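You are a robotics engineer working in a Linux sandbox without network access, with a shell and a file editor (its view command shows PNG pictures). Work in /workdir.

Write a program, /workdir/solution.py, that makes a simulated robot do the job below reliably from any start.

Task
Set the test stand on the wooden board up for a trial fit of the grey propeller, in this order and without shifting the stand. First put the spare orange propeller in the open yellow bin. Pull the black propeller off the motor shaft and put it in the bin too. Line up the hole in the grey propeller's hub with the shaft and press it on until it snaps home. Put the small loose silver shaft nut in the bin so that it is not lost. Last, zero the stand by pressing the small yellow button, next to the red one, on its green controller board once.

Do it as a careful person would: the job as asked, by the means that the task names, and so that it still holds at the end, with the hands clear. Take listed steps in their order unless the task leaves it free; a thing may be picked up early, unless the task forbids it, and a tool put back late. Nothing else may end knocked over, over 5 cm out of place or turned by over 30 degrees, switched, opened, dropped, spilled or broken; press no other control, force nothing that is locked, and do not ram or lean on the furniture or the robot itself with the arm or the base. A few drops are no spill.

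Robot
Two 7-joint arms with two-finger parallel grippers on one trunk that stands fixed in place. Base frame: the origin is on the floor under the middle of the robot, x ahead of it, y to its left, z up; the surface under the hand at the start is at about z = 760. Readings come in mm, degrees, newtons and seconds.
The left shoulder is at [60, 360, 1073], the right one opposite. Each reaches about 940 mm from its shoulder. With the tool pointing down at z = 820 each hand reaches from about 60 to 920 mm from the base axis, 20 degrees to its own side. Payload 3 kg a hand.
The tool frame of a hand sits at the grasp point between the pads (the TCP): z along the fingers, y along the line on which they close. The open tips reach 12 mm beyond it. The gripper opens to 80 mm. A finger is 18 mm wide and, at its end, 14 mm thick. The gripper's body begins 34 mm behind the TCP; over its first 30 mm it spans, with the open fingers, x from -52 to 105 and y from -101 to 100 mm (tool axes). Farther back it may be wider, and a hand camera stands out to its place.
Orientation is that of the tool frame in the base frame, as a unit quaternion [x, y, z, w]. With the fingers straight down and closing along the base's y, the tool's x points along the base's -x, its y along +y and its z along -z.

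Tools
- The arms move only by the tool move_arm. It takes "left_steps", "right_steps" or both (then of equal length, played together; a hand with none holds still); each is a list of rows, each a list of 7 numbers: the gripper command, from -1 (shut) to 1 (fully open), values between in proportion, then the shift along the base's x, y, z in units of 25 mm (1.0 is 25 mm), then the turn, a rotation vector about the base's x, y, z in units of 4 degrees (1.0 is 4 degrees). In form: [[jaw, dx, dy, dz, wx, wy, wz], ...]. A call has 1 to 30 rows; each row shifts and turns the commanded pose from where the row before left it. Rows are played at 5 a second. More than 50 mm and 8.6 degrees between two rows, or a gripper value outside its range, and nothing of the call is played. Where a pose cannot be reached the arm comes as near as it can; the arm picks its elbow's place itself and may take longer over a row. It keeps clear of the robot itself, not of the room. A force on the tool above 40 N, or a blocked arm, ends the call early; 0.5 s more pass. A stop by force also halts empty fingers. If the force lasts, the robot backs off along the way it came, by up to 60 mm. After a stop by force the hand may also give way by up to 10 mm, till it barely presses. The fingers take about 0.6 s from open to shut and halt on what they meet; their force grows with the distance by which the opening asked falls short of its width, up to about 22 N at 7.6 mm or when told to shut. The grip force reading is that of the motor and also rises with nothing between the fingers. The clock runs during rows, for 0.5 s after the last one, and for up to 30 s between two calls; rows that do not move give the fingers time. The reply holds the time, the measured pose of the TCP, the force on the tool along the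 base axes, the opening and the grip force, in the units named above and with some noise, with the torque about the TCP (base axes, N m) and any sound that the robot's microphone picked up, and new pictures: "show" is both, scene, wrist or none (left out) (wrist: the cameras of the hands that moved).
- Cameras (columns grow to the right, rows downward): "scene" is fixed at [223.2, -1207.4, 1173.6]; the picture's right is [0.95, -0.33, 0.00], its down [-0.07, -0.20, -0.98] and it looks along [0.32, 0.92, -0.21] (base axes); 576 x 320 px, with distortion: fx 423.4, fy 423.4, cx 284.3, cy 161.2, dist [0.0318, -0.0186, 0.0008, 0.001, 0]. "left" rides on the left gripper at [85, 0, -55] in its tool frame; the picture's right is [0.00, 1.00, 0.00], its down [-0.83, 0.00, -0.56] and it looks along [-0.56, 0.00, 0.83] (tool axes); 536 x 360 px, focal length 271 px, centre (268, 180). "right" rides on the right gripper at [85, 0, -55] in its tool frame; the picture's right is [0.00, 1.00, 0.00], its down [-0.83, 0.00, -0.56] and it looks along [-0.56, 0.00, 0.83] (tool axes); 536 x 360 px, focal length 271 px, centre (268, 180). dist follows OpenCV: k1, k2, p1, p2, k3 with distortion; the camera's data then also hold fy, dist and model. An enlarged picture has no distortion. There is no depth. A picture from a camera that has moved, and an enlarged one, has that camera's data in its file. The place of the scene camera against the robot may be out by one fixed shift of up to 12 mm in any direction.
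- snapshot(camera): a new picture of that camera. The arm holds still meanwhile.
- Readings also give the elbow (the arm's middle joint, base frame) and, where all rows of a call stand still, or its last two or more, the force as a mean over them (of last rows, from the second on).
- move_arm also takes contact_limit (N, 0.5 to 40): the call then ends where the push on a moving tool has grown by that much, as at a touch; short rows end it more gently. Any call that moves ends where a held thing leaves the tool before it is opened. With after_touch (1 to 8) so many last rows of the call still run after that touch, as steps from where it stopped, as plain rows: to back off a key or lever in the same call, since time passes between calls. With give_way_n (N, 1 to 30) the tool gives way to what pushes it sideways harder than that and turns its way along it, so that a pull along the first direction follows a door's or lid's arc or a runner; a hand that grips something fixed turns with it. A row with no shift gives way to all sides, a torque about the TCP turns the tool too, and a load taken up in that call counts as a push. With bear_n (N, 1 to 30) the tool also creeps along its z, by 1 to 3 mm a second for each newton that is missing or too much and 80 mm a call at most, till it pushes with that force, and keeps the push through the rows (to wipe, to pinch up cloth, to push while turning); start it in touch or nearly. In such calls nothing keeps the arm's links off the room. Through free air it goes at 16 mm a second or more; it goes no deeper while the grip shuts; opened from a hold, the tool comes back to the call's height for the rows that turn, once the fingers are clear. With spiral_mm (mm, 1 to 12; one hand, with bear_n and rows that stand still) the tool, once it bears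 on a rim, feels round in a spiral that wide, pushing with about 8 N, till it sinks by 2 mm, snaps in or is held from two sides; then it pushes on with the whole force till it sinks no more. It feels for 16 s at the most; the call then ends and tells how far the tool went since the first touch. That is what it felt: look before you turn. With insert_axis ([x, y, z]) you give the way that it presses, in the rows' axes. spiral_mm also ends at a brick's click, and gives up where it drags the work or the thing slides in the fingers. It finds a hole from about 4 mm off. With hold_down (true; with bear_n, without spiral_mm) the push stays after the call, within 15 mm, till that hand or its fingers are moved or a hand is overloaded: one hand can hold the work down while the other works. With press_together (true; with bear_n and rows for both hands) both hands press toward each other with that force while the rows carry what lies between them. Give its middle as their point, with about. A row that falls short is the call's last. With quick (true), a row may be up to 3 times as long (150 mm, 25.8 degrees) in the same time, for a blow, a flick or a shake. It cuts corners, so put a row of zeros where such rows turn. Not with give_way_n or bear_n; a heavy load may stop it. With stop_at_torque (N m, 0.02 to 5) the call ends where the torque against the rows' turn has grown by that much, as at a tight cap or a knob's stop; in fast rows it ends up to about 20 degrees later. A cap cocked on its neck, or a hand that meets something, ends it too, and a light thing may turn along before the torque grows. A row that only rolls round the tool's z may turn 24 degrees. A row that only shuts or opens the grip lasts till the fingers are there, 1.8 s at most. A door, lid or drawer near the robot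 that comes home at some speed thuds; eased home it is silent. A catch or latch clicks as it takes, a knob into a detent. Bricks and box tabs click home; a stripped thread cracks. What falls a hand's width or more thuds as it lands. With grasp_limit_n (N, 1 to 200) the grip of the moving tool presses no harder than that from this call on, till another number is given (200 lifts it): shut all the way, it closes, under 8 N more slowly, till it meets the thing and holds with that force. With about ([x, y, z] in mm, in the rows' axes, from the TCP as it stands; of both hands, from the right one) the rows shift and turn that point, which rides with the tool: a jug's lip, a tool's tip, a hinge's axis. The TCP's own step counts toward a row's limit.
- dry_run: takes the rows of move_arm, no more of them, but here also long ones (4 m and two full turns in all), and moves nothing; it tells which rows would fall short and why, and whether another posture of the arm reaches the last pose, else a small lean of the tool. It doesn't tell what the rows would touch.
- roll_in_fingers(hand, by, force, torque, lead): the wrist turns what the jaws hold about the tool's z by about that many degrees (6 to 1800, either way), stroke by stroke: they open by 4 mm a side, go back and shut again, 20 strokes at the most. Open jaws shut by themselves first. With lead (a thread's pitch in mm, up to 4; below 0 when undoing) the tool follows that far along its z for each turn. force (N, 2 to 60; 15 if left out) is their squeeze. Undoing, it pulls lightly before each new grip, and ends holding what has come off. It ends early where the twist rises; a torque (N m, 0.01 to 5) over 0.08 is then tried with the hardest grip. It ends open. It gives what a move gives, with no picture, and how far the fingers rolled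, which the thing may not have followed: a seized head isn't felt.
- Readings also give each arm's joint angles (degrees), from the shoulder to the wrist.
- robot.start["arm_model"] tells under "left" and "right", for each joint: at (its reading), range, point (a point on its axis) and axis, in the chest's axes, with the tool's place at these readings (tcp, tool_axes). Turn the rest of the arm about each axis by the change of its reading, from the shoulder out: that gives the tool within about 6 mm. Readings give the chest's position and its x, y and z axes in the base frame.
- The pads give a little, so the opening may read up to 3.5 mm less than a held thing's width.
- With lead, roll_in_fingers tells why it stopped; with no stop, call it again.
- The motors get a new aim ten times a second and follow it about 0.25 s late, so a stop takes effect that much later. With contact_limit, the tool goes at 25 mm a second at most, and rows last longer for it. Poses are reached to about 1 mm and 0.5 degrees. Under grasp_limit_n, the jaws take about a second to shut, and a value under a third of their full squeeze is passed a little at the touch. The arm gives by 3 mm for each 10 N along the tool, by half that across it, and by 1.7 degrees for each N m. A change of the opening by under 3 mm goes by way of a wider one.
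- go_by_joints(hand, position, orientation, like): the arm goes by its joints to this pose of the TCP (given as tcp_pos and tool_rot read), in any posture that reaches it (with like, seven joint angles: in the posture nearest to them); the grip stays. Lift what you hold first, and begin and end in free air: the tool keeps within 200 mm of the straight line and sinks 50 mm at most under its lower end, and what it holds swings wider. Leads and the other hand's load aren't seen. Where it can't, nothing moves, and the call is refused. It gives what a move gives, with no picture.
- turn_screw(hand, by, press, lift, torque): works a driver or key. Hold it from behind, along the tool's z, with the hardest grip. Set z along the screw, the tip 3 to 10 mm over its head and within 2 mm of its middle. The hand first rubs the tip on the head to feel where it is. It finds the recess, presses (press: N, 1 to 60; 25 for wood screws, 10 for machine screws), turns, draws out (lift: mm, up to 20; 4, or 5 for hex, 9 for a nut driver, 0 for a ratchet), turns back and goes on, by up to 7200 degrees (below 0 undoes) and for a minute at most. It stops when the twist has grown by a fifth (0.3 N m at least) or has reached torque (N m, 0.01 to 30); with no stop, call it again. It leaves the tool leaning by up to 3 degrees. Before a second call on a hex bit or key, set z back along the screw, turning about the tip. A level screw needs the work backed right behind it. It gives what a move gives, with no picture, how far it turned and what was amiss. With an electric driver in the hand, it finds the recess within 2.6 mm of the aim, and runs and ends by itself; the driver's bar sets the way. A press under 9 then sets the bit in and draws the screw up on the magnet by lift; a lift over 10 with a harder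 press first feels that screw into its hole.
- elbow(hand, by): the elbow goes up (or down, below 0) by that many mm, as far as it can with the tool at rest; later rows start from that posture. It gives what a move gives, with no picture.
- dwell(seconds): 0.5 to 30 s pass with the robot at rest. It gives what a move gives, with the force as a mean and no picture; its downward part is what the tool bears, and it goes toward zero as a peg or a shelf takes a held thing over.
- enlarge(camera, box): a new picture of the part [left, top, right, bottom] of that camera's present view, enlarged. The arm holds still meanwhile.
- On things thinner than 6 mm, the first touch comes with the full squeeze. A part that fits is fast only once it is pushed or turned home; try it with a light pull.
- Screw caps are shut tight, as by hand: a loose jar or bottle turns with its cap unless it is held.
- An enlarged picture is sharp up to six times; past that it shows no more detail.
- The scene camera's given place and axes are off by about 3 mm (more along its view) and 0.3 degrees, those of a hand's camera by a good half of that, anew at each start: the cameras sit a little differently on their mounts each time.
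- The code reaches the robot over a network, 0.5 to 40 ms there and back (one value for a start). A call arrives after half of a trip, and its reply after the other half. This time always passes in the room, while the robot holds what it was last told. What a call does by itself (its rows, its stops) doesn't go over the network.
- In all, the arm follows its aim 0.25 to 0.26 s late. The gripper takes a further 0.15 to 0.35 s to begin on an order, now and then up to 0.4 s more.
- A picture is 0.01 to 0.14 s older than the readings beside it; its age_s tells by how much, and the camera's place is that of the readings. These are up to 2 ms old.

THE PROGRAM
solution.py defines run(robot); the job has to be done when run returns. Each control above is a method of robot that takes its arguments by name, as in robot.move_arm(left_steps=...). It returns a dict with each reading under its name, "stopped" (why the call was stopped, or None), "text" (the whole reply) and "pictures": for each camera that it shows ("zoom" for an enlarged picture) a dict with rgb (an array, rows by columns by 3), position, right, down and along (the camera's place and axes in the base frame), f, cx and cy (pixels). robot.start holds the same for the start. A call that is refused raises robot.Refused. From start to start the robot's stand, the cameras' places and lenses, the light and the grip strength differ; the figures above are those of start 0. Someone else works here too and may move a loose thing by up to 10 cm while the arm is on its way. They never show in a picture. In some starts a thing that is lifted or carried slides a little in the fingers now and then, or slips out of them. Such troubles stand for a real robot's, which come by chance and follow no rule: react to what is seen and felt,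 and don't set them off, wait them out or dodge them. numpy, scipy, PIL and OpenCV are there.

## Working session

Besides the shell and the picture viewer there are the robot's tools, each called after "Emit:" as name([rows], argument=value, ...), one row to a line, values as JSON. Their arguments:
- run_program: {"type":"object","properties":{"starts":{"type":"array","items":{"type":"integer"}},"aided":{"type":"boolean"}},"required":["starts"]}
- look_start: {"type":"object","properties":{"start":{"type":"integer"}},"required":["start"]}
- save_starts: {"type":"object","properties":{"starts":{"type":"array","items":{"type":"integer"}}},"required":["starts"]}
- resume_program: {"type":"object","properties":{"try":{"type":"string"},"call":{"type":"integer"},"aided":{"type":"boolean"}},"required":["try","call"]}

Start 0 reads:
t: 0.0
left_tcp_pos: [621.6, 105.7, 1133.6]
left_tool_rot: [0.0, 1.0, 0.0, 0.0]
left_contact_force: [0.2, 0.1, 0.4]
left_ft_torque: [0.04, 0.0, -0.01]
left_gripper_width: 80.2
left_finger_force: 0.0
left_joint angles: [20.0, 10.2, 4.7, 96.2, -0.9, 73.6, 24.9]
left_elbow: [188.4, 306.4, 1371.4]
right_tcp_pos: [470.1, -229.2, 1138.1]
right_tool_rot: [0.0, 1.0, 0.0, 0.0]
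right_contact_force: [-0.4, 0.0, 0.1]
right_ft_torque: [-0.03, -0.03, 0.01]
right_gripper_width: 80.0
right_finger_force: 0.1
right_joint angles: [10.1, -23.1, 6.6, 132.5, 2.8, 70.5, 15.3]
right_elbow: [9.8, -359.1, 1394.8]
chest position: [0.0, -0.1, 1073.1]
chest axes: [[1.0, 0.0, 0.0], [0.0, 1.0, 0.0], [0.0, 0.0, 1.0]]
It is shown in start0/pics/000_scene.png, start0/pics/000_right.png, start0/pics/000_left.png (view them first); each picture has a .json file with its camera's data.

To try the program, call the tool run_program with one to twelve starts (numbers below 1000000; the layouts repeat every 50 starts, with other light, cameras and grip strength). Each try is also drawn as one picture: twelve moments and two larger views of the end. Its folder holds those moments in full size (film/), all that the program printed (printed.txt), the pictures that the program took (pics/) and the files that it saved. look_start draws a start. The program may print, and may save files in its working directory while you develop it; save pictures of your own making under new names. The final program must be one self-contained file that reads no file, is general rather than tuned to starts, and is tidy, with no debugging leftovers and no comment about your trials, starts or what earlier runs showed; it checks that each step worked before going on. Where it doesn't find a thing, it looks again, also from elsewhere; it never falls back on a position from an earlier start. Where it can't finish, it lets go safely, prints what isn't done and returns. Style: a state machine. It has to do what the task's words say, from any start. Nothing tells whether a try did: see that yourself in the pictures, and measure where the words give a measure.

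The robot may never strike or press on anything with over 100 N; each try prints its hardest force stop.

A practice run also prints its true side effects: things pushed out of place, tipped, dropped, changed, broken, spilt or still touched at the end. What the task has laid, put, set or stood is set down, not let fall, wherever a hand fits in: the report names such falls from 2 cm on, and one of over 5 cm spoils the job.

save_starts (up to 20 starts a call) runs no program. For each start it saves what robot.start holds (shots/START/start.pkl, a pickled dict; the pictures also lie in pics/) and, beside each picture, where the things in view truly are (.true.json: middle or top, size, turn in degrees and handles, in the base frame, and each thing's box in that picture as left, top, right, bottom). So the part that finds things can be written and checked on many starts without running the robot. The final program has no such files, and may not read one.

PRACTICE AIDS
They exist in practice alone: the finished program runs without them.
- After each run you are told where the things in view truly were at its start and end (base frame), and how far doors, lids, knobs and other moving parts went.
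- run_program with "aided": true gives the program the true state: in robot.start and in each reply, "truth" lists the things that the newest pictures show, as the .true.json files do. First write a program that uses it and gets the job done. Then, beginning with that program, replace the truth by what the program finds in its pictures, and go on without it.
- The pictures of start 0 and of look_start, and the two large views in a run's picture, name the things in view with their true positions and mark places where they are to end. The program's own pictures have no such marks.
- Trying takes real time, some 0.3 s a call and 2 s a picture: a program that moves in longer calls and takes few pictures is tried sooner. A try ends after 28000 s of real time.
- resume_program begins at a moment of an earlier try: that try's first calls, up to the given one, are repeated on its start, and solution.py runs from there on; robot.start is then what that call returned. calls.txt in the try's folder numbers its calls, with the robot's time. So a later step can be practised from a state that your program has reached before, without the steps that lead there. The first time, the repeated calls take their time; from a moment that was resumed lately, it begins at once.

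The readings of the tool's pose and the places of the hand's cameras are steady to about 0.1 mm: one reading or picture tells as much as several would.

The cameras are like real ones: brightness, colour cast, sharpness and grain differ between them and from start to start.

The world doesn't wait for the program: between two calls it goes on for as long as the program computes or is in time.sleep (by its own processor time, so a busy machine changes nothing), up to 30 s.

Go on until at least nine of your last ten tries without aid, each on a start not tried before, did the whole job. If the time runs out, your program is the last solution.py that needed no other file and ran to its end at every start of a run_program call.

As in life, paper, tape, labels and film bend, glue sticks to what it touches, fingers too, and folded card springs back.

```bash
cd /workdir; ls -laR . | head -50; cat start0/pics/*.json; nproc; free -g; python3 -c "import cv2, scipy, numpy, sys; print(cv2.__version__, scipy.__version__, numpy.__version__, sys.version)"
```

```text
.:
total 16
drwxr-xr-x  4 agent agent 4096 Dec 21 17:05 .
drwxr-xr-x 22 root  root  4096 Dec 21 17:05 ..
drwxr-xr-x  2 agent agent 4096 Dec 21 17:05 pics
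drwxr-xr-x  3 agent agent 4096 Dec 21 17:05 start0

./pics:
total 8
drwxr-xr-x 2 agent agent 4096 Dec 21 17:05 .
drwxr-xr-x 4 agent agent 4096 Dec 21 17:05 ..

./start0:
total 12
drwxr-xr-x 3 agent agent 4096 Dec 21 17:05 .
drwxr-xr-x 4 agent agent 4096 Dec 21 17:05 ..
drwxr-xr-x 2 agent agent 4096 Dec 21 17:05 pics

./start0/pics:
total 812
drwxr-xr-x 2 agent agent   4096 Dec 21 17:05 .
drwxr-xr-x 3 agent agent   4096 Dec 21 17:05 ..
-rw-r--r-- 1 agent agent    190 Jan  1  1970 000_left.json
-rw-r--r-- 1 agent agent 280643 Jan  1  1970 000_left.png
-rw-r--r-- 1 agent agent    195 Jan  1  1970 000_right.json
-rw-r--r-- 1 agent agent 268606 Jan  1  1970 000_right.png
-rw-r--r-- 1 agent agent    275 Jan  1  1970 000_scene.json
-rw-r--r-- 1 agent agent 255387 Jan  1  1970 000_scene.png
{"position": [536.3, 104.2, 1188.5], "right": [0.001, 1.0, 0.0001], "down": [0.8272, -0.0008, 0.562], "along": [0.562, -0.0005, -0.8272], "f": 270.8, "cx": 268.0, "cy": 180.0, "age_s": 0.03}{"position": [384.9, -229.1, 1192.4], "right": [0.0008, 1.0, 0.0002], "down": [0.8273, -0.0008, 0.5617], "along": [0.5617, -0.0003, -0.8273], "f": 270.8, "cx": 268.0, "cy": 180.0, "age_s": 0.048}{"position": [223.2, -1207.4, 1173.6], "right": [0.9452, -0.3266, 0.0], "down": [-0.0683, -0.1978, -0.9779], "along": [0.3193, 0.9242, -0.2093], "f": 423.4, "cx": 284.3, "cy": 161.2, "fy": 423.4, "dist": [0.0318, -0.0186, 0.0008, 0.001, 0], "model": "radial", "age_s": 0.017}2
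               total        used        free      shared  buff/cache   available
Mem:               3           0           3           0           0           3
Swap:              0           0           0
4.12.0 1.16.1 2.3.5 3.13.15 (main, Aug  5 2026, 12:25:43) [GCC 15.3.0]
```

View /workdir/start0/pics/000_scene.png

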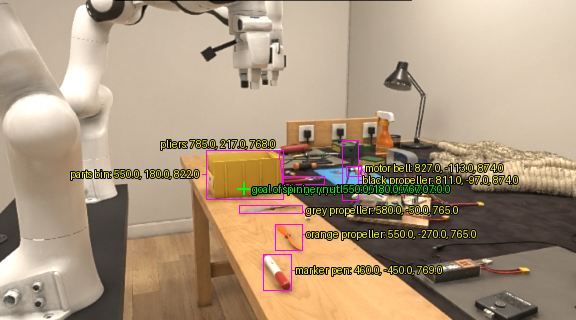

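View /workdir/start0/pics/000_right.png

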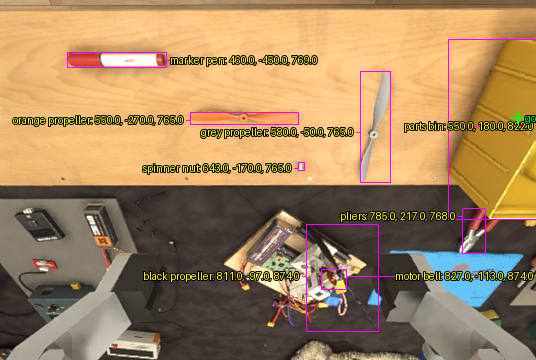

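View /workdir/start0/pics/000_left.png

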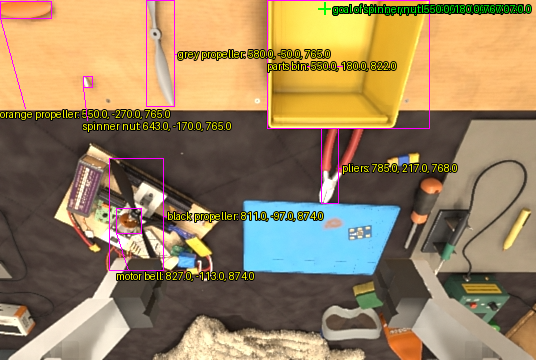

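Emit:
save_starts(starts=[0,1,2,3,4,5,6,7,8,9,10,11,12,13,14,15,16,17,18,19])

```text
shots/0: start.pkl, pics/000_scene.true.json, pics/000_right.true.json, pics/000_left.true.json
shots/1: start.pkl, pics/000_scene.true.json, pics/000_right.true.json, pics/000_left.true.json
shots/2: start.pkl, pics/000_scene.true.json, pics/000_right.true.json, pics/000_left.true.json
shots/3: start.pkl, pics/000_scene.true.json, pics/000_right.true.json, pics/000_left.true.json
shots/4: start.pkl, pics/000_scene.true.json, pics/000_right.true.json, pics/000_left.true.json
shots/5: start.pkl, pics/000_scene.true.json, pics/000_right.true.json, pics/000_left.true.json
shots/6: start.pkl, pics/000_scene.true.json, pics/000_right.true.json, pics/000_left.true.json
shots/7: start.pkl, pics/000_scene.true.json, pics/000_right.true.json, pics/000_left.true.json
shots/8: start.pkl, pics/000_scene.true.json, pics/000_right.true.json, pics/000_left.true.json
shots/9: start.pkl, pics/000_scene.true.json, pics/000_right.true.json, pics/000_left.true.json
shots/10: start.pkl, pics/000_scene.true.json, pics/000_right.true.json, pics/000_left.true.json
shots/11: start.pkl, pics/000_scene.true.json, pics/000_right.true.json, pics/000_left.true.json
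shots/12: start.pkl, pics/000_scene.true.json, pics/000_right.true.json, pics/000_left.true.json
shots/13: start.pkl, pics/000_scene.true.json, pics/000_right.true.json, pics/000_left.true.json
shots/14: start.pkl, pics/000_scene.true.json, pics/000_right.true.json, pics/000_left.true.json
shots/15: start.pkl, pics/000_scene.true.json, pics/000_right.true.json, pics/000_left.true.json
shots/16: start.pkl, pics/000_scene.true.json, pics/000_right.true.json, pics/000_left.true.json
shots/17: start.pkl, pics/000_scene.true.json, pics/000_right.true.json, pics/000_left.true.json
shots/18: start.pkl, pics/000_scene.true.json, pics/000_right.true.json, pics/000_left.true.json
shots/19: start.pkl, pics/000_scene.true.json, pics/000_right.true.json, pics/000_left.true.json
```

Emit:
look_start(start=1)

```text
t: 0.0
left_tcp_pos: [558.7, 190.1, 1132.7]
left_tool_rot: [0.0, 1.0, 0.0, 0.0]
left_contact_force: [-0.5, -0.3, 0.0]
left_ft_torque: [-0.04, 0.02, -0.04]
left_gripper_width: 80.1
left_finger_force: 0.1
left_joint angles: [13.9, -5.8, 4.7, 116.1, 0.5, 69.6, 18.4]
left_elbow: [106.4, 341.0, 1396.6]
right_tcp_pos: [498.4, -216.6, 1167.6]
right_tool_rot: [0.0, 1.0, 0.0, 0.0]
right_contact_force: [-0.4, -0.1, 0.0]
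right_ft_torque: [0.0, 0.0, -0.04]
right_gripper_width: 80.0
right_finger_force: 0.1
right_joint angles: [8.2, -18.2, 8.8, 123.6, 2.8, 74.4, 15.7]
right_elbow: [34.9, -351.0, 1402.1]
chest position: [-0.1, -0.1, 1073.0]
chest axes: [[1.0, -0.0002, 0.0], [0.0002, 1.0, 0.0], [0.0, 0.0, 1.0]]
pictures: runs/002_start1/pics/000_scene.png, runs/002_start1/pics/000_right.png, runs/002_start1/pics/000_left.png
```

```bash
cd /workdir; ls -R shots/0; for f in shots/0/pics/*.true.json; do echo $f; cat $f; echo; done; python3 -c "
import pickle
s=pickle.load(open('shots/0/start.pkl','rb'))
for k,v in s.items():
    if k=='pictures':
        for c,p in v.items(): print(c,{a:(b.shape if hasattr(b,'shape') and a=='rgb' else b) for a,b in p.items()})
    else: print(k,repr(v))
"
```

```text
shots/0:
pics
start.pkl

shots/0/pics:
000_left.json
000_left.png
000_left.true.json
000_right.json
000_right.png
000_right.true.json
000_scene.json
000_scene.png
000_scene.true.json
shots/0/pics/000_left.true.json
{"time_s": 0.0, "things": [{"name": "orange propeller", "centre": [550.0, -270.0, 765.0], "size": [178.0, 21.0, 10.0], "yaw": -90.0, "tilt": 0, "foot_top_z": [760.0, 770.0], "box": [0, 1, 51, 18]}, {"name": "parts bin", "centre": [550.0, 180.0, 822.0], "size": [150.0, 235.0, 125.0], "yaw": -90.0, "tilt": 0, "foot_top_z": [760.0, 885.0], "handles": [[436.0, 180.0, 825.0]], "box": [267, 0, 429, 128]}, {"name": "motor bell", "centre": [827.0, -113.0, 874.0], "moves": "turns", "axis": [-0.72, 0.69, 0.0], "pivot": [841.0, -126.0, 874.0], "now": 0.0, "shut_open": [0.0, 360.0], "box": [116, 208, 141, 233]}, {"name": "black propeller", "centre": [811.0, -97.0, 874.0], "size": [159.0, 154.0, 9.0], "yaw": -134.0, "tilt": 90, "foot_top_z": [798.0, 951.0], "box": [109, 158, 163, 270]}, {"name": "spinner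 nut", "centre": [643.0, -170.0, 765.0], "size": [10.0, 10.0, 13.0], "yaw": -90.0, "tilt": 90, "foot_top_z": [760.0, 770.0], "box": [83, 76, 92, 87]}, {"name": "grey propeller", "centre": [580.0, -50.0, 765.0], "size": [203.0, 19.0, 9.0], "yaw": 0.0, "tilt": 0, "foot_top_z": [760.0, 769.0], "box": [146, 0, 174, 106]}, {"name": "pliers", "centre": [785.0, 217.0, 768.0], "size": [173.0, 40.0, 16.0], "yaw": -8.0, "tilt": 1, "foot_top_z": [758.0, 777.0], "handles": [[746.0, 230.0, 767.0]], "box": [321, 128, 338, 203]}, {"name": "marker pen", "centre": [460.0, -450.0, 769.0], "size": [135.0, 20.0, 18.0], "yaw": -90.0, "tilt": 0, "foot_top_z": [760.0, 778.0]}]}
shots/0/pics/000_right.true.json
{"time_s": 0.0, "things": [{"name": "orange propeller", "centre": [550.0, -270.0, 765.0], "size": [178.0, 21.0, 10.0], "yaw": -90.0, "tilt": 0, "foot_top_z": [760.0, 770.0], "box": [190, 112, 298, 124]}, {"name": "parts bin", "centre": [550.0, 180.0, 822.0], "size": [150.0, 235.0, 125.0], "yaw": -90.0, "tilt": 0, "foot_top_z": [760.0, 885.0], "handles": [[436.0, 180.0, 825.0]], "box": [448, 39, 536, 219]}, {"name": "motor bell", "centre": [827.0, -113.0, 874.0], "moves": "turns", "axis": [-0.72, 0.69, 0.0], "pivot": [841.0, -126.0, 874.0], "now": 0.0, "shut_open": [0.0, 360.0], "box": [321, 269, 346, 289]}, {"name": "black propeller", "centre": [811.0, -97.0, 874.0], "size": [159.0, 154.0, 9.0], "yaw": -134.0, "tilt": 90, "foot_top_z": [798.0, 951.0], "box": [306, 224, 378, 331]}, {"name": "spinner nut", "centre": [643.0, -170.0, 765.0], "size": [10.0, 10.0, 13.0], "yaw": -90.0, "tilt": 90, "foot_top_z": [760.0, 770.0], "box": [298, 162, 304, 170]}, {"name": "grey propeller", "centre": [580.0, -50.0, 765.0], "size": [203.0, 19.0, 9.0], "yaw": 0.0, "tilt": 0, "foot_top_z": [760.0, 769.0],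 "box": [360, 71, 390, 182]}, {"name": "pliers", "centre": [785.0, 217.0, 768.0], "size": [173.0, 40.0, 16.0], "yaw": -8.0, "tilt": 1, "foot_top_z": [758.0, 777.0], "handles": [[746.0, 230.0, 767.0]], "box": [462, 208, 485, 253]}, {"name": "marker pen", "centre": [460.0, -450.0, 769.0], "size": [135.0, 20.0, 18.0], "yaw": -90.0, "tilt": 0, "foot_top_z": [760.0, 778.0], "box": [67, 52, 166, 67]}]}
shots/0/pics/000_scene.true.json
{"time_s": 0.0, "things": [{"name": "orange propeller", "centre": [550.0, -270.0, 765.0], "size": [178.0, 21.0, 10.0], "yaw": -90.0, "tilt": 0, "foot_top_z": [760.0, 770.0], "box": [275, 224, 302, 250]}, {"name": "parts bin", "centre": [550.0, 180.0, 822.0], "size": [150.0, 235.0, 125.0], "yaw": -90.0, "tilt": 0, "foot_top_z": [760.0, 885.0], "handles": [[436.0, 180.0, 825.0]], "box": [206, 150, 283, 199]}, {"name": "motor bell", "centre": [827.0, -113.0, 874.0], "moves": "turns", "axis": [-0.72, 0.69, 0.0], "pivot": [841.0, -126.0, 874.0], "now": 0.0, "shut_open": [0.0, 360.0], "box": [346, 166, 361, 176]}, {"name": "black propeller", "centre": [811.0, -97.0, 874.0], "size": [159.0, 154.0, 9.0], "yaw": -134.0, "tilt": 90, "foot_top_z": [798.0, 951.0], "box": [342, 140, 358, 200]}, {"name": "spinner nut", "centre": [643.0, -170.0, 765.0], "size": [10.0, 10.0, 13.0], "yaw": -90.0, "tilt": 90, "foot_top_z": [760.0, 770.0]}, {"name": "grey propeller", "centre": [580.0, -50.0, 765.0], "size": [203.0, 19.0, 9.0], "yaw": 0.0, "tilt": 0, "foot_top_z": [760.0, 769.0], "box": [239, 205, 302, 213]}, {"name": "pliers", "centre": [785.0, 217.0, 768.0], "size": [173.0, 40.0, 16.0], "yaw": -8.0, "tilt": 1, "foot_top_z": [758.0, 777.0], "handles": [[746.0, 230.0, 767.0]], "box": [282, 176, 324, 184]}, {"name": "marker pen", "centre": [460.0, -450.0, 769.0], "size":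 [135.0, 20.0, 18.0], "yaw": -90.0, "tilt": 0, "foot_top_z": [760.0, 778.0], "box": [263, 254, 291, 290]}]}
stopped None
text 't: 0.0\nleft_tcp_pos: [621.6, 105.7, 1133.6]\nleft_tool_rot: [0.0, 1.0, 0.0, 0.0]\nleft_contact_force: [0.2, 0.1, 0.4]\nleft_ft_torque: [0.04, 0.0, -0.01]\nleft_gripper_width: 80.2\nleft_finger_force: 0.0\nleft_joint angles: [20.0, 10.2, 4.7, 96.2, -0.9, 73.6, 24.9]\nleft_elbow: [188.4, 306.4, 1371.4]\nright_tcp_pos: [470.1, -229.2, 1138.1]\nright_tool_rot: [0.0, 1.0, 0.0, 0.0]\nright_contact_force: [-0.4, 0.0, 0.1]\nright_ft_torque: [-0.03, -0.03, 0.01]\nright_gripper_width: 80.0\nright_finger_force: 0.1\nright_joint angles: [10.1, -23.1, 6.6, 132.5, 2.8, 70.5, 15.3]\nright_elbow: [9.8, -359.1, 1394.8]\nchest position: [0.0, -0.1, 1073.1]\nchest axes: [[1.0, 0.0, 0.0], [0.0, 1.0, 0.0], [0.0, 0.0, 1.0]]'
t 0.0
left_tcp_pos [621.6, 105.7, 1133.6]
left_tool_rot [0.0, 1.0, 0.0, 0.0]
left_contact_force [0.2, 0.1, 0.4]
left_ft_torque [0.04, 0.0, -0.01]
left_gripper_width 80.2
left_finger_force 0.0
left_joint angles [20.0, 10.2, 4.7, 96.2, -0.9, 73.6, 24.9]
left_elbow [188.4, 306.4, 1371.4]
right_tcp_pos [470.1, -229.2, 1138.1]
right_tool_rot [0.0, 1.0, 0.0, 0.0]
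right_contact_force [-0.4, 0.0, 0.1]
right_ft_torque [-0.03, -0.03, 0.01]
right_gripper_width 80.0
right_finger_force 0.1
right_joint angles [10.1, -23.1, 6.6, 132.5, 2.8, 70.5, 15.3]
right_elbow [9.8, -359.1, 1394.8]
chest position [0.0, -0.1, 1073.1]
chest axes [[1.0, 0.0, 0.0], [0.0, 1.0, 0.0], [0.0, 0.0, 1.0]]
scene {'position': array([  223.2, -1207.4,  1173.6]), 'right': array([ 0.9452, -0.3266,  0.    ]), 'down': array([-0.0683, -0.1978, -0.9779]), 'along': array([ 0.3193,  0.9242, -0.2093]), 'f': 423.4, 'cx': 284.3, 'cy': 161.2, 'fy': 423.4, 'dist': array([ 0.0318, -0.0186,  0.0008,  0.001 ,  0.    ]), 'model': 'radial', 'age_s': 0.017, 'rgb': (320, 576, 3)}
right {'position': array([ 384.9, -229.1, 1192.4]), 'right': array([8.e-04, 1.e+00, 2.e-04]), 'down': array([ 8.273e-01, -8.000e-04,  5.617e-01]), 'along': array([ 5.617e-01, -3.000e-04, -8.273e-01]), 'f': 270.8, 'cx': 268.0, 'cy': 180.0, 'age_s': 0.048, 'rgb': (360, 536, 3)}
left {'position': array([ 536.3,  104.2, 1188.5]), 'right': array([1.e-03, 1.e+00, 1.e-04]), 'down': array([ 8.272e-01, -8.000e-04,  5.620e-01]), 'along': array([ 5.620e-01, -5.000e-04, -8.272e-01]), 'f': 270.8, 'cx': 268.0, 'cy': 180.0, 'age_s': 0.03, 'rgb': (360, 536, 3)}
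arm_model {'left': {'at': [20.04, 10.17, 4.73, 96.22, -0.87, 73.63, 24.94], 'range': [[-164.0, 164.0], [-99.0, 99.0], [-164.0, 164.0], [6.0, 174.0], [-164.0, 164.0], [-33.0, 179.0], [-209.0, 119.0]], 'point': [[60.0, 360.0, 0.0], [60.0, 360.0, 0.0], [112.4, 340.9, 311.0], [186.1, 306.8, 296.5], [541.8, 142.7, 267.5], [541.8, 142.7, 267.5], [621.6, 105.6, 160.5]], 'axis': [[0.0, 0.0, -1.0], [0.3426, 0.9395, 0.0], [-0.166, 0.0605, -0.9843], [0.4177, 0.9085, -0.0146], [-0.87, 0.4046, 0.2817], [0.4217, 0.9068, 0.0], [-0.0001, 0.0001, 1.0]], 'slides': [False, False, False, False, False, False, False], 'tcp': [621.6, 105.6, 60.5], 'tool_axes': [[-1.0, 0.0001, -0.0001], [0.0001, 1.0, -0.0001], [0.0001, -0.0001, -1.0]]}, 'right': {'at': [10.09, -23.09, 6.65, 132.52, 2.76, 70.46, 15.28], 'range': [[-164.0, 164.0], [-99.0, 99.0], [-164.0, 164.0], [6.0, 174.0], [-164.0, 164.0], [-33.0, 179.0], [-209.0, 119.0]], 'point': [[60.0, -360.0, 0.0], [60.0, -360.0, 0.0], [-62.0, -381.7, 290.7], [10.5, -359.1, 322.8], [385.2, -252.6, 272.0], [385.2, -252.6, 272.0], [470.0, -229.4, 165.0]], 'axis': [[0.0, 0.0, 1.0], [-0.1751, 0.9845, 0.0], [-0.3861, -0.0687, 0.9199], [-0.2788, 0.9593, -0.0454], [0.9091, 0.2484, -0.3345], [-0.2635, 0.9647, 0.0001], [-0.0001, 0.0, -1.0]], 'slides': [False, False, False, False, False, False, False], 'tcp': [470.0, -229.4, 65.0], 'tool_axes': [[-1.0, 0.0, 0.0001], [0.0, 1.0, 0.0], [-0.0001, 0.0, -1.0]]}}
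```

Emit:
save_starts(starts=[20,21,22,23,24,25,26,27,28,29,30,31,32,33,34,35,36,37,38,39])

```text
shots/20: start.pkl, pics/000_scene.true.json, pics/000_right.true.json, pics/000_left.true.json
shots/21: start.pkl, pics/000_scene.true.json, pics/000_right.true.json, pics/000_left.true.json
shots/22: start.pkl, pics/000_scene.true.json, pics/000_right.true.json, pics/000_left.true.json
shots/23: start.pkl, pics/000_scene.true.json, pics/000_right.true.json, pics/000_left.true.json
shots/24: start.pkl, pics/000_scene.true.json, pics/000_right.true.json, pics/000_left.true.json
shots/25: start.pkl, pics/000_scene.true.json, pics/000_right.true.json, pics/000_left.true.json
shots/26: start.pkl, pics/000_scene.true.json, pics/000_right.true.json, pics/000_left.true.json
shots/27: start.pkl, pics/000_scene.true.json, pics/000_right.true.json, pics/000_left.true.json
shots/28: start.pkl, pics/000_scene.true.json, pics/000_right.true.json, pics/000_left.true.json
shots/29: start.pkl, pics/000_scene.true.json, pics/000_right.true.json, pics/000_left.true.json
shots/30: start.pkl, pics/000_scene.true.json, pics/000_right.true.json, pics/000_left.true.json
shots/31: start.pkl, pics/000_scene.true.json, pics/000_right.true.json, pics/000_left.true.json
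shots/32: start.pkl, pics/000_scene.true.json, pics/000_right.true.json, pics/000_left.true.json
shots/33: start.pkl, pics/000_scene.true.json, pics/000_right.true.json, pics/000_left.true.json
shots/34: start.pkl, pics/000_scene.true.json, pics/000_right.true.json, pics/000_left.true.json
shots/35: start.pkl, pics/000_scene.true.json, pics/000_right.true.json, pics/000_left.true.json
shots/36: start.pkl, pics/000_scene.true.json, pics/000_right.true.json, pics/000_left.true.json
shots/37: start.pkl, pics/000_scene.true.json, pics/000_right.true.json, pics/000_left.true.json
shots/38: start.pkl, pics/000_scene.true.json, pics/000_right.true.json, pics/000_left.true.json
shots/39: start.pkl, pics/000_scene.true.json, pics/000_right.true.json, pics/000_left.true.json
```

```bash
cd /workdir; mkdir -p dev; cat > dev/tab.py <<'E'
import json,glob,pickle
for s in range(40):
    T={}
    for c in ['scene','left','right']:
        for t in json.load(open(f'shots/{s}/pics/000_{c}.true.json'))['things']:
            T[t['name']]=t
    st=pickle.load(open(f'shots/{s}/start.pkl','rb'))
    print(s,'L',st['left_tcp_pos'],'R',st['right_tcp_pos'],'cam',st['pictures']['scene']['position'], st['pictures']['left']['f'])
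    for n in sorted(T):
        t=T[n]
        print('    ',n,t['centre'],t.get('size'),t.get('yaw'),t.get('tilt'),t.get('axis',''),t.get('foot_top_z',''), t.get('now',''))
E
python3 dev/tab.py | head -200
```

```text
0 L [621.6, 105.7, 1133.6] R [470.1, -229.2, 1138.1] cam [  223.2 -1207.4  1173.6] 270.8
     black propeller [811.0, -97.0, 874.0] [159.0, 154.0, 9.0] -134.0 90  [798.0, 951.0] 
     grey propeller [580.0, -50.0, 765.0] [203.0, 19.0, 9.0] 0.0 0  [760.0, 769.0] 
     marker pen [460.0, -450.0, 769.0] [135.0, 20.0, 18.0] -90.0 0  [760.0, 778.0] 
     motor bell [827.0, -113.0, 874.0] None None None [-0.72, 0.69, 0.0]  0.0
     orange propeller [550.0, -270.0, 765.0] [178.0, 21.0, 10.0] -90.0 0  [760.0, 770.0] 
     parts bin [550.0, 180.0, 822.0] [150.0, 235.0, 125.0] -90.0 0  [760.0, 885.0] 
     pliers [785.0, 217.0, 768.0] [173.0, 40.0, 16.0] -8.0 1  [758.0, 777.0] 
     spinner nut [643.0, -170.0, 765.0] [10.0, 10.0, 13.0] -90.0 90  [760.0, 770.0] 
1 L [558.7, 190.1, 1132.7] R [498.4, -216.6, 1167.6] cam [ 346.4 -807.  1290.2] 270.8
     black propeller [711.0, -47.0, 874.0] [159.0, 154.0, 9.0] -134.0 90  [798.0, 951.0] 
     grey propeller [480.0, 0.0, 765.0] [203.0, 19.0, 9.0] 0.0 0  [760.0, 769.0] 
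     motor bell [727.0, -63.0, 874.0] None None None [-0.72, 0.69, 0.0]  0.0
     orange propeller [450.0, -220.0, 765.0] [178.0, 21.0, 10.0] -90.0 0  [760.0, 770.0] 
     parts bin [450.0, 230.0, 822.0] [150.0, 235.0, 125.0] -90.0 0  [760.0, 885.0] 
     pliers [685.0, 267.0, 768.0] [173.0, 40.0, 16.0] -8.0 1  [758.0, 777.0] 
     plug adapter [681.0, 396.0, 764.0] [51.0, 16.0, 8.0] -75.0 0  [760.0, 768.0] 
     spinner nut [543.0, -120.0, 765.0] [10.0, 10.0, 13.0] -90.0 90  [760.0, 770.0] 
2 L [512.1, 84.0, 1185.3] R [548.3, -273.3, 1115.8] cam [1365.7 -185.4 1317.3] 270.8
     4 mm hex key [680.0, -465.0, 762.0] [76.0, 29.0, 4.0] -70.0 0  [760.0, 764.0] 
     big battery [780.0, -230.0, 781.0] [129.0, 42.0, 24.0] 148.0 0  [769.0, 793.0] 
     black propeller [761.0, -97.0, 874.0] [159.0, 154.0, 9.0] -134.0 90  [798.0, 951.0] 
     grey propeller [530.0, -50.0, 765.0] [203.0, 19.0, 9.0] 0.0 0  [760.0, 769.0] 
     marker pen [410.0, -450.0, 769.0] [135.0, 20.0, 18.0] -90.0 0  [760.0, 778.0] 
     motor bell [777.0, -113.0, 874.0] None None None [-0.72, 0.69, 0.0]  0.0
     orange propeller [500.0, -270.0, 765.0] [178.0, 21.0, 10.0] -90.0 0  [760.0, 770.0] 
     parts bin [500.0, 180.0, 822.0] [150.0, 235.0, 125.0] -90.0 0  [760.0, 885.0] 
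     spinner nut [593.0, -170.0, 765.0] [10.0, 10.0, 13.0] -90.0 90  [760.0, 770.0] 
3 L [526.5, 210.1, 1194.4] R [532.2, -287.6, 1153.3] cam [ 524.4 -864.1 1120.4] 270.8
     4 mm hex key [680.0, -415.0, 762.0] [76.0, 29.0, 4.0] -70.0 0  [760.0, 764.0] 
     black propeller [761.0, -47.0, 874.0] [159.0, 154.0, 9.0] -134.0 90  [798.0, 951.0] 
     marker pen [410.0, -400.0, 769.0] [135.0, 20.0, 18.0] -90.0 0  [760.0, 778.0] 
     motor bell [777.0, -63.0, 874.0] None None None [-0.72, 0.69, 0.0]  0.0
     orange propeller [500.0, -220.0, 765.0] [178.0, 21.0, 10.0] -90.0 0  [760.0, 770.0] 
     parts bin [500.0, 230.0, 822.0] [150.0, 235.0, 125.0] -90.0 0  [760.0, 885.0] 
     spinner nut [593.0, -120.0, 765.0] [10.0, 10.0, 13.0] -90.0 90  [760.0, 770.0] 
4 L [576.4, 126.5, 1193.3] R [446.6, -326.1, 1170.1] cam [1436.5 -115.1 1279.4] 270.8
     black propeller [811.0, -97.0, 874.0] [159.0, 154.0, 9.0] -134.0 90  [798.0, 951.0] 
     marker pen [460.0, -450.0, 769.0] [135.0, 20.0, 18.0] -90.0 0  [760.0, 778.0] 
     motor bell [827.0, -113.0, 874.0] None None None [-0.72, 0.69, 0.0]  0.0
     orange propeller [550.0, -270.0, 765.0] [178.0, 21.0, 10.0] -90.0 0  [760.0, 770.0] 
     parts bin [550.0, 180.0, 822.0] [150.0, 235.0, 125.0] -90.0 0  [760.0, 885.0] 
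     spinner nut [643.0, -170.0, 765.0] [10.0, 10.0, 13.0] -90.0 90  [760.0, 770.0] 
5 L [501.8, 179.9, 1174.2] R [508.5, -218.4, 1162.2] cam [1253.9  319.8 1305.7] 270.8
     big battery [730.0, -180.0, 781.0] [129.0, 42.0, 24.0] 148.0 0  [769.0, 793.0] 
     black propeller [711.0, -47.0, 874.0] [159.0, 154.0, 9.0] -134.0 90  [798.0, 951.0] 
     grey propeller [480.0, 0.0, 765.0] [203.0, 19.0, 9.0] 0.0 0  [760.0, 769.0] 
     motor bell [727.0, -63.0, 874.0] None None None [-0.72, 0.69, 0.0]  0.0
     orange propeller [450.0, -220.0, 765.0] [178.0, 21.0, 10.0] -90.0 0  [760.0, 770.0] 
     parts bin [450.0, 230.0, 822.0] [150.0, 235.0, 125.0] -90.0 0  [760.0, 885.0] 
     pliers [685.0, 267.0, 768.0] [173.0, 40.0, 16.0] -8.0 1  [758.0, 777.0] 
     spinner nut [543.0, -120.0, 765.0] [10.0, 10.0, 13.0] -90.0 90  [760.0, 770.0] 
6 L [544.7, 164.9, 1165.9] R [547.1, -335.6, 1105.6] cam [ 376.5 -904.6 1131.2] 270.8
     4 mm hex key [680.0, -465.0, 762.0] [76.0, 29.0, 4.0] -70.0 0  [760.0, 764.0] 
     big battery [780.0, -230.0, 781.0] [129.0, 42.0, 24.0] 148.0 0  [769.0, 793.0] 
     black propeller [761.0, -97.0, 874.0] [159.0, 154.0, 9.0] -134.0 90  [798.0, 951.0] 
     grey propeller [530.0, -50.0, 765.0] [203.0, 19.0, 9.0] 0.0 0  [760.0, 769.0] 
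     logger's USB plug [807.0, -449.0, 764.0] [11.0, 8.0, 27.0] 96.0 90  [760.0, 768.0] 
     marker pen [410.0, -450.0, 769.0] [135.0, 20.0, 18.0] -90.0 0  [760.0, 778.0] 
     motor bell [777.0, -113.0, 874.0] None None None [-0.72, 0.69, 0.0]  0.0
     orange propeller [500.0, -270.0, 765.0] [178.0, 21.0, 10.0] -90.0 0  [760.0, 770.0] 
     parts bin [500.0, 180.0, 822.0] [150.0, 235.0, 125.0] -90.0 0  [760.0, 885.0] 
     pliers [735.0, 217.0, 768.0] [173.0, 40.0, 16.0] -8.0 1  [758.0, 777.0] 
     small battery [735.0, -580.0, 778.0] [105.0, 34.0, 24.0] 178.0 0  [766.0, 790.0] 
     small screw [770.0, -487.0, 762.0] [15.0, 6.0, 5.0] -15.0 5  [759.0, 765.0] 
     spinner nut [593.0, -170.0, 765.0] [10.0, 10.0, 13.0] -90.0 90  [760.0, 770.0] 
7 L [609.5, 155.8, 1199.6] R [569.6, -366.4, 1129.9] cam [  72.8  694.7 1170.9] 270.8
     4 mm hex key [680.0, -415.0, 762.0] [76.0, 29.0, 4.0] -70.0 0  [760.0, 764.0] 
     big battery [780.0, -180.0, 781.0] [129.0, 42.0, 24.0] 148.0 0  [769.0, 793.0] 
     black propeller [761.0, -47.0, 874.0] [159.0, 154.0, 9.0] -134.0 90  [798.0, 951.0] 
     logger's USB plug [807.0, -399.0, 764.0] [11.0, 8.0, 27.0] 96.0 90  [760.0, 768.0] 
     marker pen [410.0, -400.0, 769.0] [135.0, 20.0, 18.0] -90.0 0  [760.0, 778.0] 
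     motor bell [777.0, -63.0, 874.0] None None None [-0.72, 0.69, 0.0]  0.0
     orange propeller [500.0, -220.0, 765.0] [178.0, 21.0, 10.0] -90.0 0  [760.0, 770.0] 
     parts bin [500.0, 230.0, 822.0] [150.0, 235.0, 125.0] -90.0 0  [760.0, 885.0] 
     small battery [735.0, -530.0, 778.0] [105.0, 34.0, 24.0] 178.0 0  [766.0, 790.0] 
     spinner nut [593.0, -120.0, 765.0] [10.0, 10.0, 13.0] -90.0 90  [760.0, 770.0] 
8 L [566.4, 129.4, 1183.6] R [461.8, -275.4, 1149.7] cam [ 179.9 -740.1 1338.1] 270.8
     black propeller [811.0, -97.0, 874.0] [159.0, 154.0, 9.0] -134.0 90  [798.0, 951.0] 
     marker pen [460.0, -450.0, 769.0] [135.0, 20.0, 18.0] -90.0 0  [760.0, 778.0] 
     motor bell [827.0, -113.0, 874.0] None None None [-0.72, 0.69, 0.0]  0.0
     orange propeller [550.0, -270.0, 765.0] [178.0, 21.0, 10.0] -90.0 0  [760.0, 770.0] 
     parts bin [550.0, 180.0, 822.0] [150.0, 235.0, 125.0] -90.0 0  [760.0, 885.0] 
     spinner nut [643.0, -170.0, 765.0] [10.0, 10.0, 13.0] -90.0 90  [760.0, 770.0] 
9 L [635.4, 166.9, 1138.9] R [507.9, -263.6, 1156.8] cam [1121.   567.4 1235.2] 270.8
     4 mm hex key [630.0, -415.0, 762.0] [76.0, 29.0, 4.0] -70.0 0  [760.0, 764.0] 
     big battery [730.0, -180.0, 781.0] [129.0, 42.0, 24.0] 148.0 0  [769.0, 793.0] 
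     black propeller [711.0, -47.0, 874.0] [159.0, 154.0, 9.0] -134.0 90  [798.0, 951.0] 
     grey propeller [480.0, 0.0, 765.0] [203.0, 19.0, 9.0] 0.0 0  [760.0, 769.0] 
     marker pen [360.0, -400.0, 769.0] [135.0, 20.0, 18.0] -90.0 0  [760.0, 778.0] 
     module plug [783.0, -31.0, 773.0] [16.0, 8.0, 16.0] 106.0 90  [769.0, 777.0] 
     motor bell [727.0, -63.0, 874.0] None None None [-0.72, 0.69, 0.0]  0.0
     motor wire [833.0, -26.0, 796.0] None None None   
     orange propeller [450.0, -220.0, 765.0] [178.0, 21.0, 10.0] -90.0 0  [760.0, 770.0] 
     parts bin [450.0, 230.0, 822.0] [150.0, 235.0, 125.0] -90.0 0  [760.0, 885.0] 
     pliers [685.0, 267.0, 768.0] [173.0, 40.0, 16.0] -8.0 1  [758.0, 777.0] 
     plug adapter [681.0, 396.0, 764.0] [51.0, 16.0, 8.0] -75.0 0  [760.0, 768.0] 
     sleeved power module [824.0, 12.0, 773.0] [16.0, 8.0, 54.0] 161.0 90  [769.0, 777.0] 
     spinner nut [543.0, -120.0, 765.0] [10.0, 10.0, 13.0] -90.0 90  [760.0, 770.0] 
10 L [475.7, 94.9, 1189.9] R [534.7, -386.6, 1177.1] cam [1352.7 -295.5 1319.3] 270.8
     4 mm hex key [680.0, -465.0, 762.0] [76.0, 29.0, 4.0] -70.0 0  [760.0, 764.0] 
     black propeller [761.0, -97.0, 874.0] [159.0, 154.0, 9.0] -134.0 90  [798.0, 951.0] 
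     marker pen [410.0, -450.0, 769.0] [135.0, 20.0, 18.0] -90.0 0  [760.0, 778.0] 
     motor bell [777.0, -113.0, 874.0] None None None [-0.72, 0.69, 0.0]  0.0
     orange propeller [500.0, -270.0, 765.0] [178.0, 21.0, 10.0] -90.0 0  [760.0, 770.0] 
     parts bin [500.0, 180.0, 822.0] [150.0, 235.0, 125.0] -90.0 0  [760.0, 885.0] 
     spinner nut [593.0, -170.0, 765.0] [10.0, 10.0, 13.0] -90.0 90  [760.0, 770.0] 
11 L [615.3, 180.6, 1171.5] R [567.1, -341.5, 1186.1] cam [ 623.4 -888.3 1128.7] 270.8
     black propeller [811.0, -47.0, 874.0] [159.0, 154.0, 9.0] -134.0 90  [798.0, 951.0] 
     grey propeller [580.0, 0.0, 765.0] [203.0, 19.0, 9.0] 0.0 0  [760.0, 769.0] 
     marker pen [460.0, -400.0, 769.0] [135.0, 20.0, 18.0] -90.0 0  [760.0, 778.0] 
     motor bell [827.0, -63.0, 874.0] None None None [-0.72, 0.69, 0.0]  0.0
     orange propeller [550.0, -220.0, 765.0] [178.0, 21.0, 10.0] -90.0 0  [760.0, 770.0] 
     parts bin [550.0, 230.0, 822.0] [150.0, 235.0, 125.0] -90.0 0  [760.0, 885.0] 
     pliers [785.0, 267.0, 768.0] [173.0, 40.0, 16.0] -8.0 1  [758.0, 777.0] 
     spinner nut [643.0, -120.0, 765.0] [10.0, 10.0, 13.0] -90.0 90  [760.0, 770.0] 
12 L [527.7, 88.0, 1133.1] R [547.3, -407.5, 1123.2] cam [  51.  -768.2 1116.3] 270.8
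     4 mm hex key [730.0, -465.0, 762.0] [76.0, 29.0, 4.0] -70.0 0  [760.0, 764.0] 
     black propeller [811.0, -97.0, 874.0] [159.0, 154.0, 9.0] -134.0 90  [798.0, 951.0] 
     grey propeller [580.0, -50.0, 765.0] [203.0, 19.0, 9.0] 0.0 0  [760.0, 769.0] 
     marker pen [460.0, -450.0, 769.0] [135.0, 20.0, 18.0] -90.0 0  [760.0, 778.0] 
     motor bell [827.0, -113.0, 874.0] None None None [-0.72, 0.69, 0.0]  0.0
     orange propeller [550.0, -270.0, 765.0] [178.0, 21.0, 10.0] -90.0 0  [760.0, 770.0] 
     parts bin [550.0, 180.0, 822.0] [150.0, 235.0, 125.0] -90.0 0  [760.0, 885.0] 
     small screw [783.0, -491.0, 762.0] [15.0, 6.0, 5.0] -70.0 5  [759.0, 765.0] 
     spinner nut [643.0, -170.0, 765.0] [10.0, 10.0, 13.0] -90.0 90  [760.0, 770.0] 
13 L [501.2, 197.4, 1129.4] R [590.2, -260.4, 1169.9] cam [1210.5 -377.4 1344.5] 270.8
     4 mm hex key [630.0, -415.0, 762.0] [76.0, 29.0, 4.0] -70.0 0  [760.0, 764.0] 
     big battery [730.0, -180.0, 781.0] [129.0, 42.0, 24.0] 148.0 0  [769.0, 793.0] 
     black propeller [711.0, -47.0, 874.0] [159.0, 154.0, 9.0] -134.0 90  [798.0, 951.0] 
     grey propeller [480.0, 0.0, 765.0] [203.0, 19.0, 9.0] 0.0 0  [760.0, 769.0] 
     motor bell [727.0, -63.0, 874.0] None None None [-0.72, 0.69, 0.0]  0.0
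     orange propeller [450.0, -220.0, 765.0] [178.0, 21.0, 10.0] -90.0 0  [760.0, 770.0] 
     parts bin [450.0, 230.0, 822.0] [150.0, 235.0, 125.0] -90.0 0  [760.0, 885.0] 
     pliers [685.0, 267.0, 768.0] [173.0, 40.0, 16.0] -8.0 1  [758.0, 777.0] 
     spinner nut [543.0, -120.0, 765.0] [10.0, 10.0, 13.0] -90.0 90  [760.0, 770.0] 
14 L [592.3, 151.7, 1145.1] R [428.4, -290.4, 1146.9] cam [  444.5 -1229.4  1337.8] 270.8
     black propeller [761.0, -97.0, 874.0] [159.0, 154.0, 9.0] -134.0 90  [798.0, 951.0] 
     grey propeller [530.0, -50.0, 765.0] [203.0, 19.0, 9.0] 0.0 0  [760.0, 769.0] 
     marker pen [410.0, -450.0, 769.0] [135.0, 20.0, 18.0] -90.0 0  [760.0, 778.0] 
     motor bell [777.0, -113.0, 874.0] None None None [-0.72, 0.69, 0.0]  0.0
     orange propeller [500.0, -270.0, 765.0] [178.0, 21.0, 10.0] -90.0 0  [760.0, 770.0] 
     parts bin [500.0, 180.0, 822.0] [150.0, 235.0, 125.0] -90.0 0  [760.0, 885.0] 
     pliers [735.0, 217.0, 768.0] [173.0, 40.0, 16.0] -8.0 1  [758.0, 777.0] 
     plug adapter [731.0, 346.0, 764.0] [51.0, 16.0, 8.0] -75.0 0  [760.0, 768.0] 
     spinner nut [593.0, -170.0, 765.0] [10.0, 10.0, 13.0] -90.0 90  [760.0, 770.0] 
15 L [628.6, 252.0, 1180.5] R [534.5, -328.2, 1098.6] cam [1350.3 -147.6 1338.4] 270.8
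     4 mm hex key [680.0, -415.0, 762.0] [76.0, 29.0, 4.0] -70.0 0  [760.0, 764.0] 
     big battery [780.0, -180.0, 781.0] [129.0, 42.0, 24.0] 148.0 0  [769.0, 793.0] 
     black propeller [761.0, -47.0, 874.0] [159.0, 154.0, 9.0] -134.0 90  [798.0, 951.0] 
     logger's USB plug [807.0, -399.0, 764.0] [11.0, 8.0, 27.0] 96.0 90  [760.0, 768.0] 
     marker pen [410.0, -400.0, 769.0] [135.0, 20.0, 18.0] -90.0 0  [760.0, 778.0] 
     motor bell [777.0, -63.0, 874.0] None None None [-0.72, 0.69, 0.0]  0.0
     orange propeller [500.0, -220.0, 765.0] [178.0, 21.0, 10.0] -90.0 0  [760.0, 770.0] 
     parts bin [500.0, 230.0, 822.0] [150.0, 235.0, 125.0] -90.0 0  [760.0, 885.0] 
     pliers [735.0, 267.0, 768.0] [173.0, 40.0, 16.0] -8.0 1  [758.0, 777.0] 
     small battery [735.0, -530.0, 778.0] [105.0, 34.0, 24.0] 178.0 0  [766.0, 790.0] 
     spinner nut [593.0, -120.0, 765.0] [10.0, 10.0, 13.0] -90.0 90  [760.0, 770.0] 
16 L [616.9, 154.5, 1193.4] R [573.3, -378.7, 1096.6] cam [ 100.  -770.3 1158.7] 270.8
     4 mm hex key [730.0, -465.0, 762.0] [76.0, 29.0, 4.0] -70.0 0  [760.0, 764.0] 
     big battery [830.0, -230.0, 781.0] [129.0, 42.0, 24.0] 148.0 0  [769.0, 793.0] 
     black propeller [811.0, -97.0, 874.0] [159.0, 154.0, 9.0] -134.0 90  [798.0, 951.0] 
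     logger's USB plug [857.0, -449.0, 764.0] [11.0, 8.0, 27.0] 96.0 90  [760.0, 768.0] 
     marker pen [460.0, -450.0, 769.0] [135.0, 20.0, 18.0] -90.0 0  [760.0, 778.0] 
     motor bell [827.0, -113.0, 874.0] None None None [-0.72, 0.69, 0.0]  0.0
     orange propeller [550.0, -270.0, 765.0] [178.0, 21.0, 10.0] -90.0 0  [760.0, 770.0] 
     parts bin [550.0, 180.0, 822.0] [150.0, 235.0, 125.0] -90.0 0  [760.0, 885.0] 
     small battery [785.0, -580.0, 778.0] [105.0, 34.0, 24.0] 178.0 0  [766.0, 790.0] 
     spinner nut [643.0, -170.0, 765.0] [10.0, 10.0, 13.0] -90.0 90  [760.0, 770.0] 
17 L [654.1, 156.6, 1105.4] R [533.1, -308.4, 1117.2] cam [1126.9  559.3 1239.2] 270.8
     4 mm hex key [630.0, -415.0, 762.0] [76.0, 29.0, 4.0] -70.0 0  [760.0, 764.0] 
     big battery [730.0, -180.0, 781.0] [129.0, 42.0, 24.0] 148.0 0  [769.0, 793.0] 
     black propeller [711.0, -47.0, 874.0] [159.0, 154.0, 9.0] -134.0 90  [798.0, 951.0] 
     marker pen [360.0, -400.0, 769.0] [135.0, 20.0, 18.0] -90.0 0  [760.0, 778.0] 
     module lead [807.0, -21.0, 774.0] None None None   
     module plug [783.0, -31.0, 773.0] [16.0, 8.0, 16.0] 106.0 90  [769.0, 777.0] 
     motor bell [727.0, -63.0, 874.0] None None None [-0.72, 0.69, 0.0]  0.0
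     motor wire [833.0, -26.0, 796.0] None None None   
     orange propeller [450.0, -220.0, 765.0] [178.0, 21.0, 10.0] -90.0 0  [760.0, 770.0] 
     parts bin [450.0, 230.0, 822.0] [150.0, 235.0, 125.0] -90.0 0  [760.0, 885.0] 
     pliers [685.0, 267.0, 768.0] [173.0, 40.0, 16.0] -8.0 1  [758.0, 777.0] 
     sleeved power module [824.0, 12.0, 773.0] [16.0, 8.0, 54.0] 161.0 90  [769.0, 777.0] 
     spinner nut [543.0, -120.0, 765.0] [10.0, 10.0, 13.0] -90.0 90  [760.0, 770.0] 
     taped harness [831.0, -39.0, 794.0] None None None   
18 L [606.4, 166.7, 1195.6] R [526.3, -277.8, 1187.0] cam [  -13.2 -1051.2  1433.2] 270.8
     black propeller [761.0, -97.0, 874.0] [159.0, 154.0, 9.0] -134.0 90  [798.0, 951.0] 
     motor bell [777.0, -113.0, 874.0] None None None [-0.72, 0.69, 0.0]  0.0
     orange propeller [500.0, -270.0, 765.0] [178.0, 21.0, 10.0] -90.0 0  [760.0, 770.0] 
     parts bin [500.0, 180.0, 822.0] [150.0, 235.0, 125.0] -90.0 0  [760.0, 885.0] 
     pliers [735.0, 217.0, 768.0] [173.0, 40.0, 16.0] -8.0 1  [758.0, 777.0] 
     spinner nut [593.0, -170.0, 765.0] [10.0, 10.0, 13.0] -90.0 90  [760.0, 770.0] 
19 L [557.6, 194.0, 1098.9] R [515.1, -223.0, 1200.4] cam [ 292.9 -799.7 1150.8] 270.8
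     black propeller [811.0, -47.0, 874.0] [159.0, 154.0, 9.0] -134.0 90  [798.0, 951.0] 
     grey propeller [580.0, 0.0, 765.0] [203.0, 19.0, 9.0] 0.0 0  [760.0, 769.0] 
     motor bell [827.0, -63.0, 874.0] None None None [-0.72, 0.69, 0.0]  0.0
     orange propeller [550.0, -220.0, 765.0] [178.0, 21.0, 10.0] -90.0 0  [760.0, 770.0] 
     parts bin [550.0, 230.0, 822.0] [150.0, 235.0, 125.0] -90.0 0  [760.0, 885.0] 
     pliers [785.0, 267.0, 768.0] [173.0, 40.0, 16.0] -8.0 1  [758.0, 777.0] 
     spinner nut [643.0, -120.0, 765.0] [10.0, 10.0, 13.0] -90.0 90  [760.0, 770.0] 
20 L [604.8, 196.0, 1152.6] R [566.9, -369.7, 1103.9] cam [  978.3 -1218.6  1181.7] 270.8Traceback (most recent call last):
  File "/workdir/dev/tab.py", line 11, in <module>
    print('    ',n,t['centre'],t.get('size'),t.get('yaw'),t.get('tilt'),t.get('axis',''),t.get('foot_top_z',''), t.get('now',''))
    ~~~~~^^^^^^^^^^^^^^^^^^^^^^^^^^^^^^^^^^^^^^^^^^^^^^^^^^^^^^^^^^^^^^^^^^^^^^^^^^^^^^^^^^^^^^^^^^^^^^^^^^^^^^^^^^^^^^^^^^^^^^^^
BrokenPipeError: [Errno 32] Broken pipe
```

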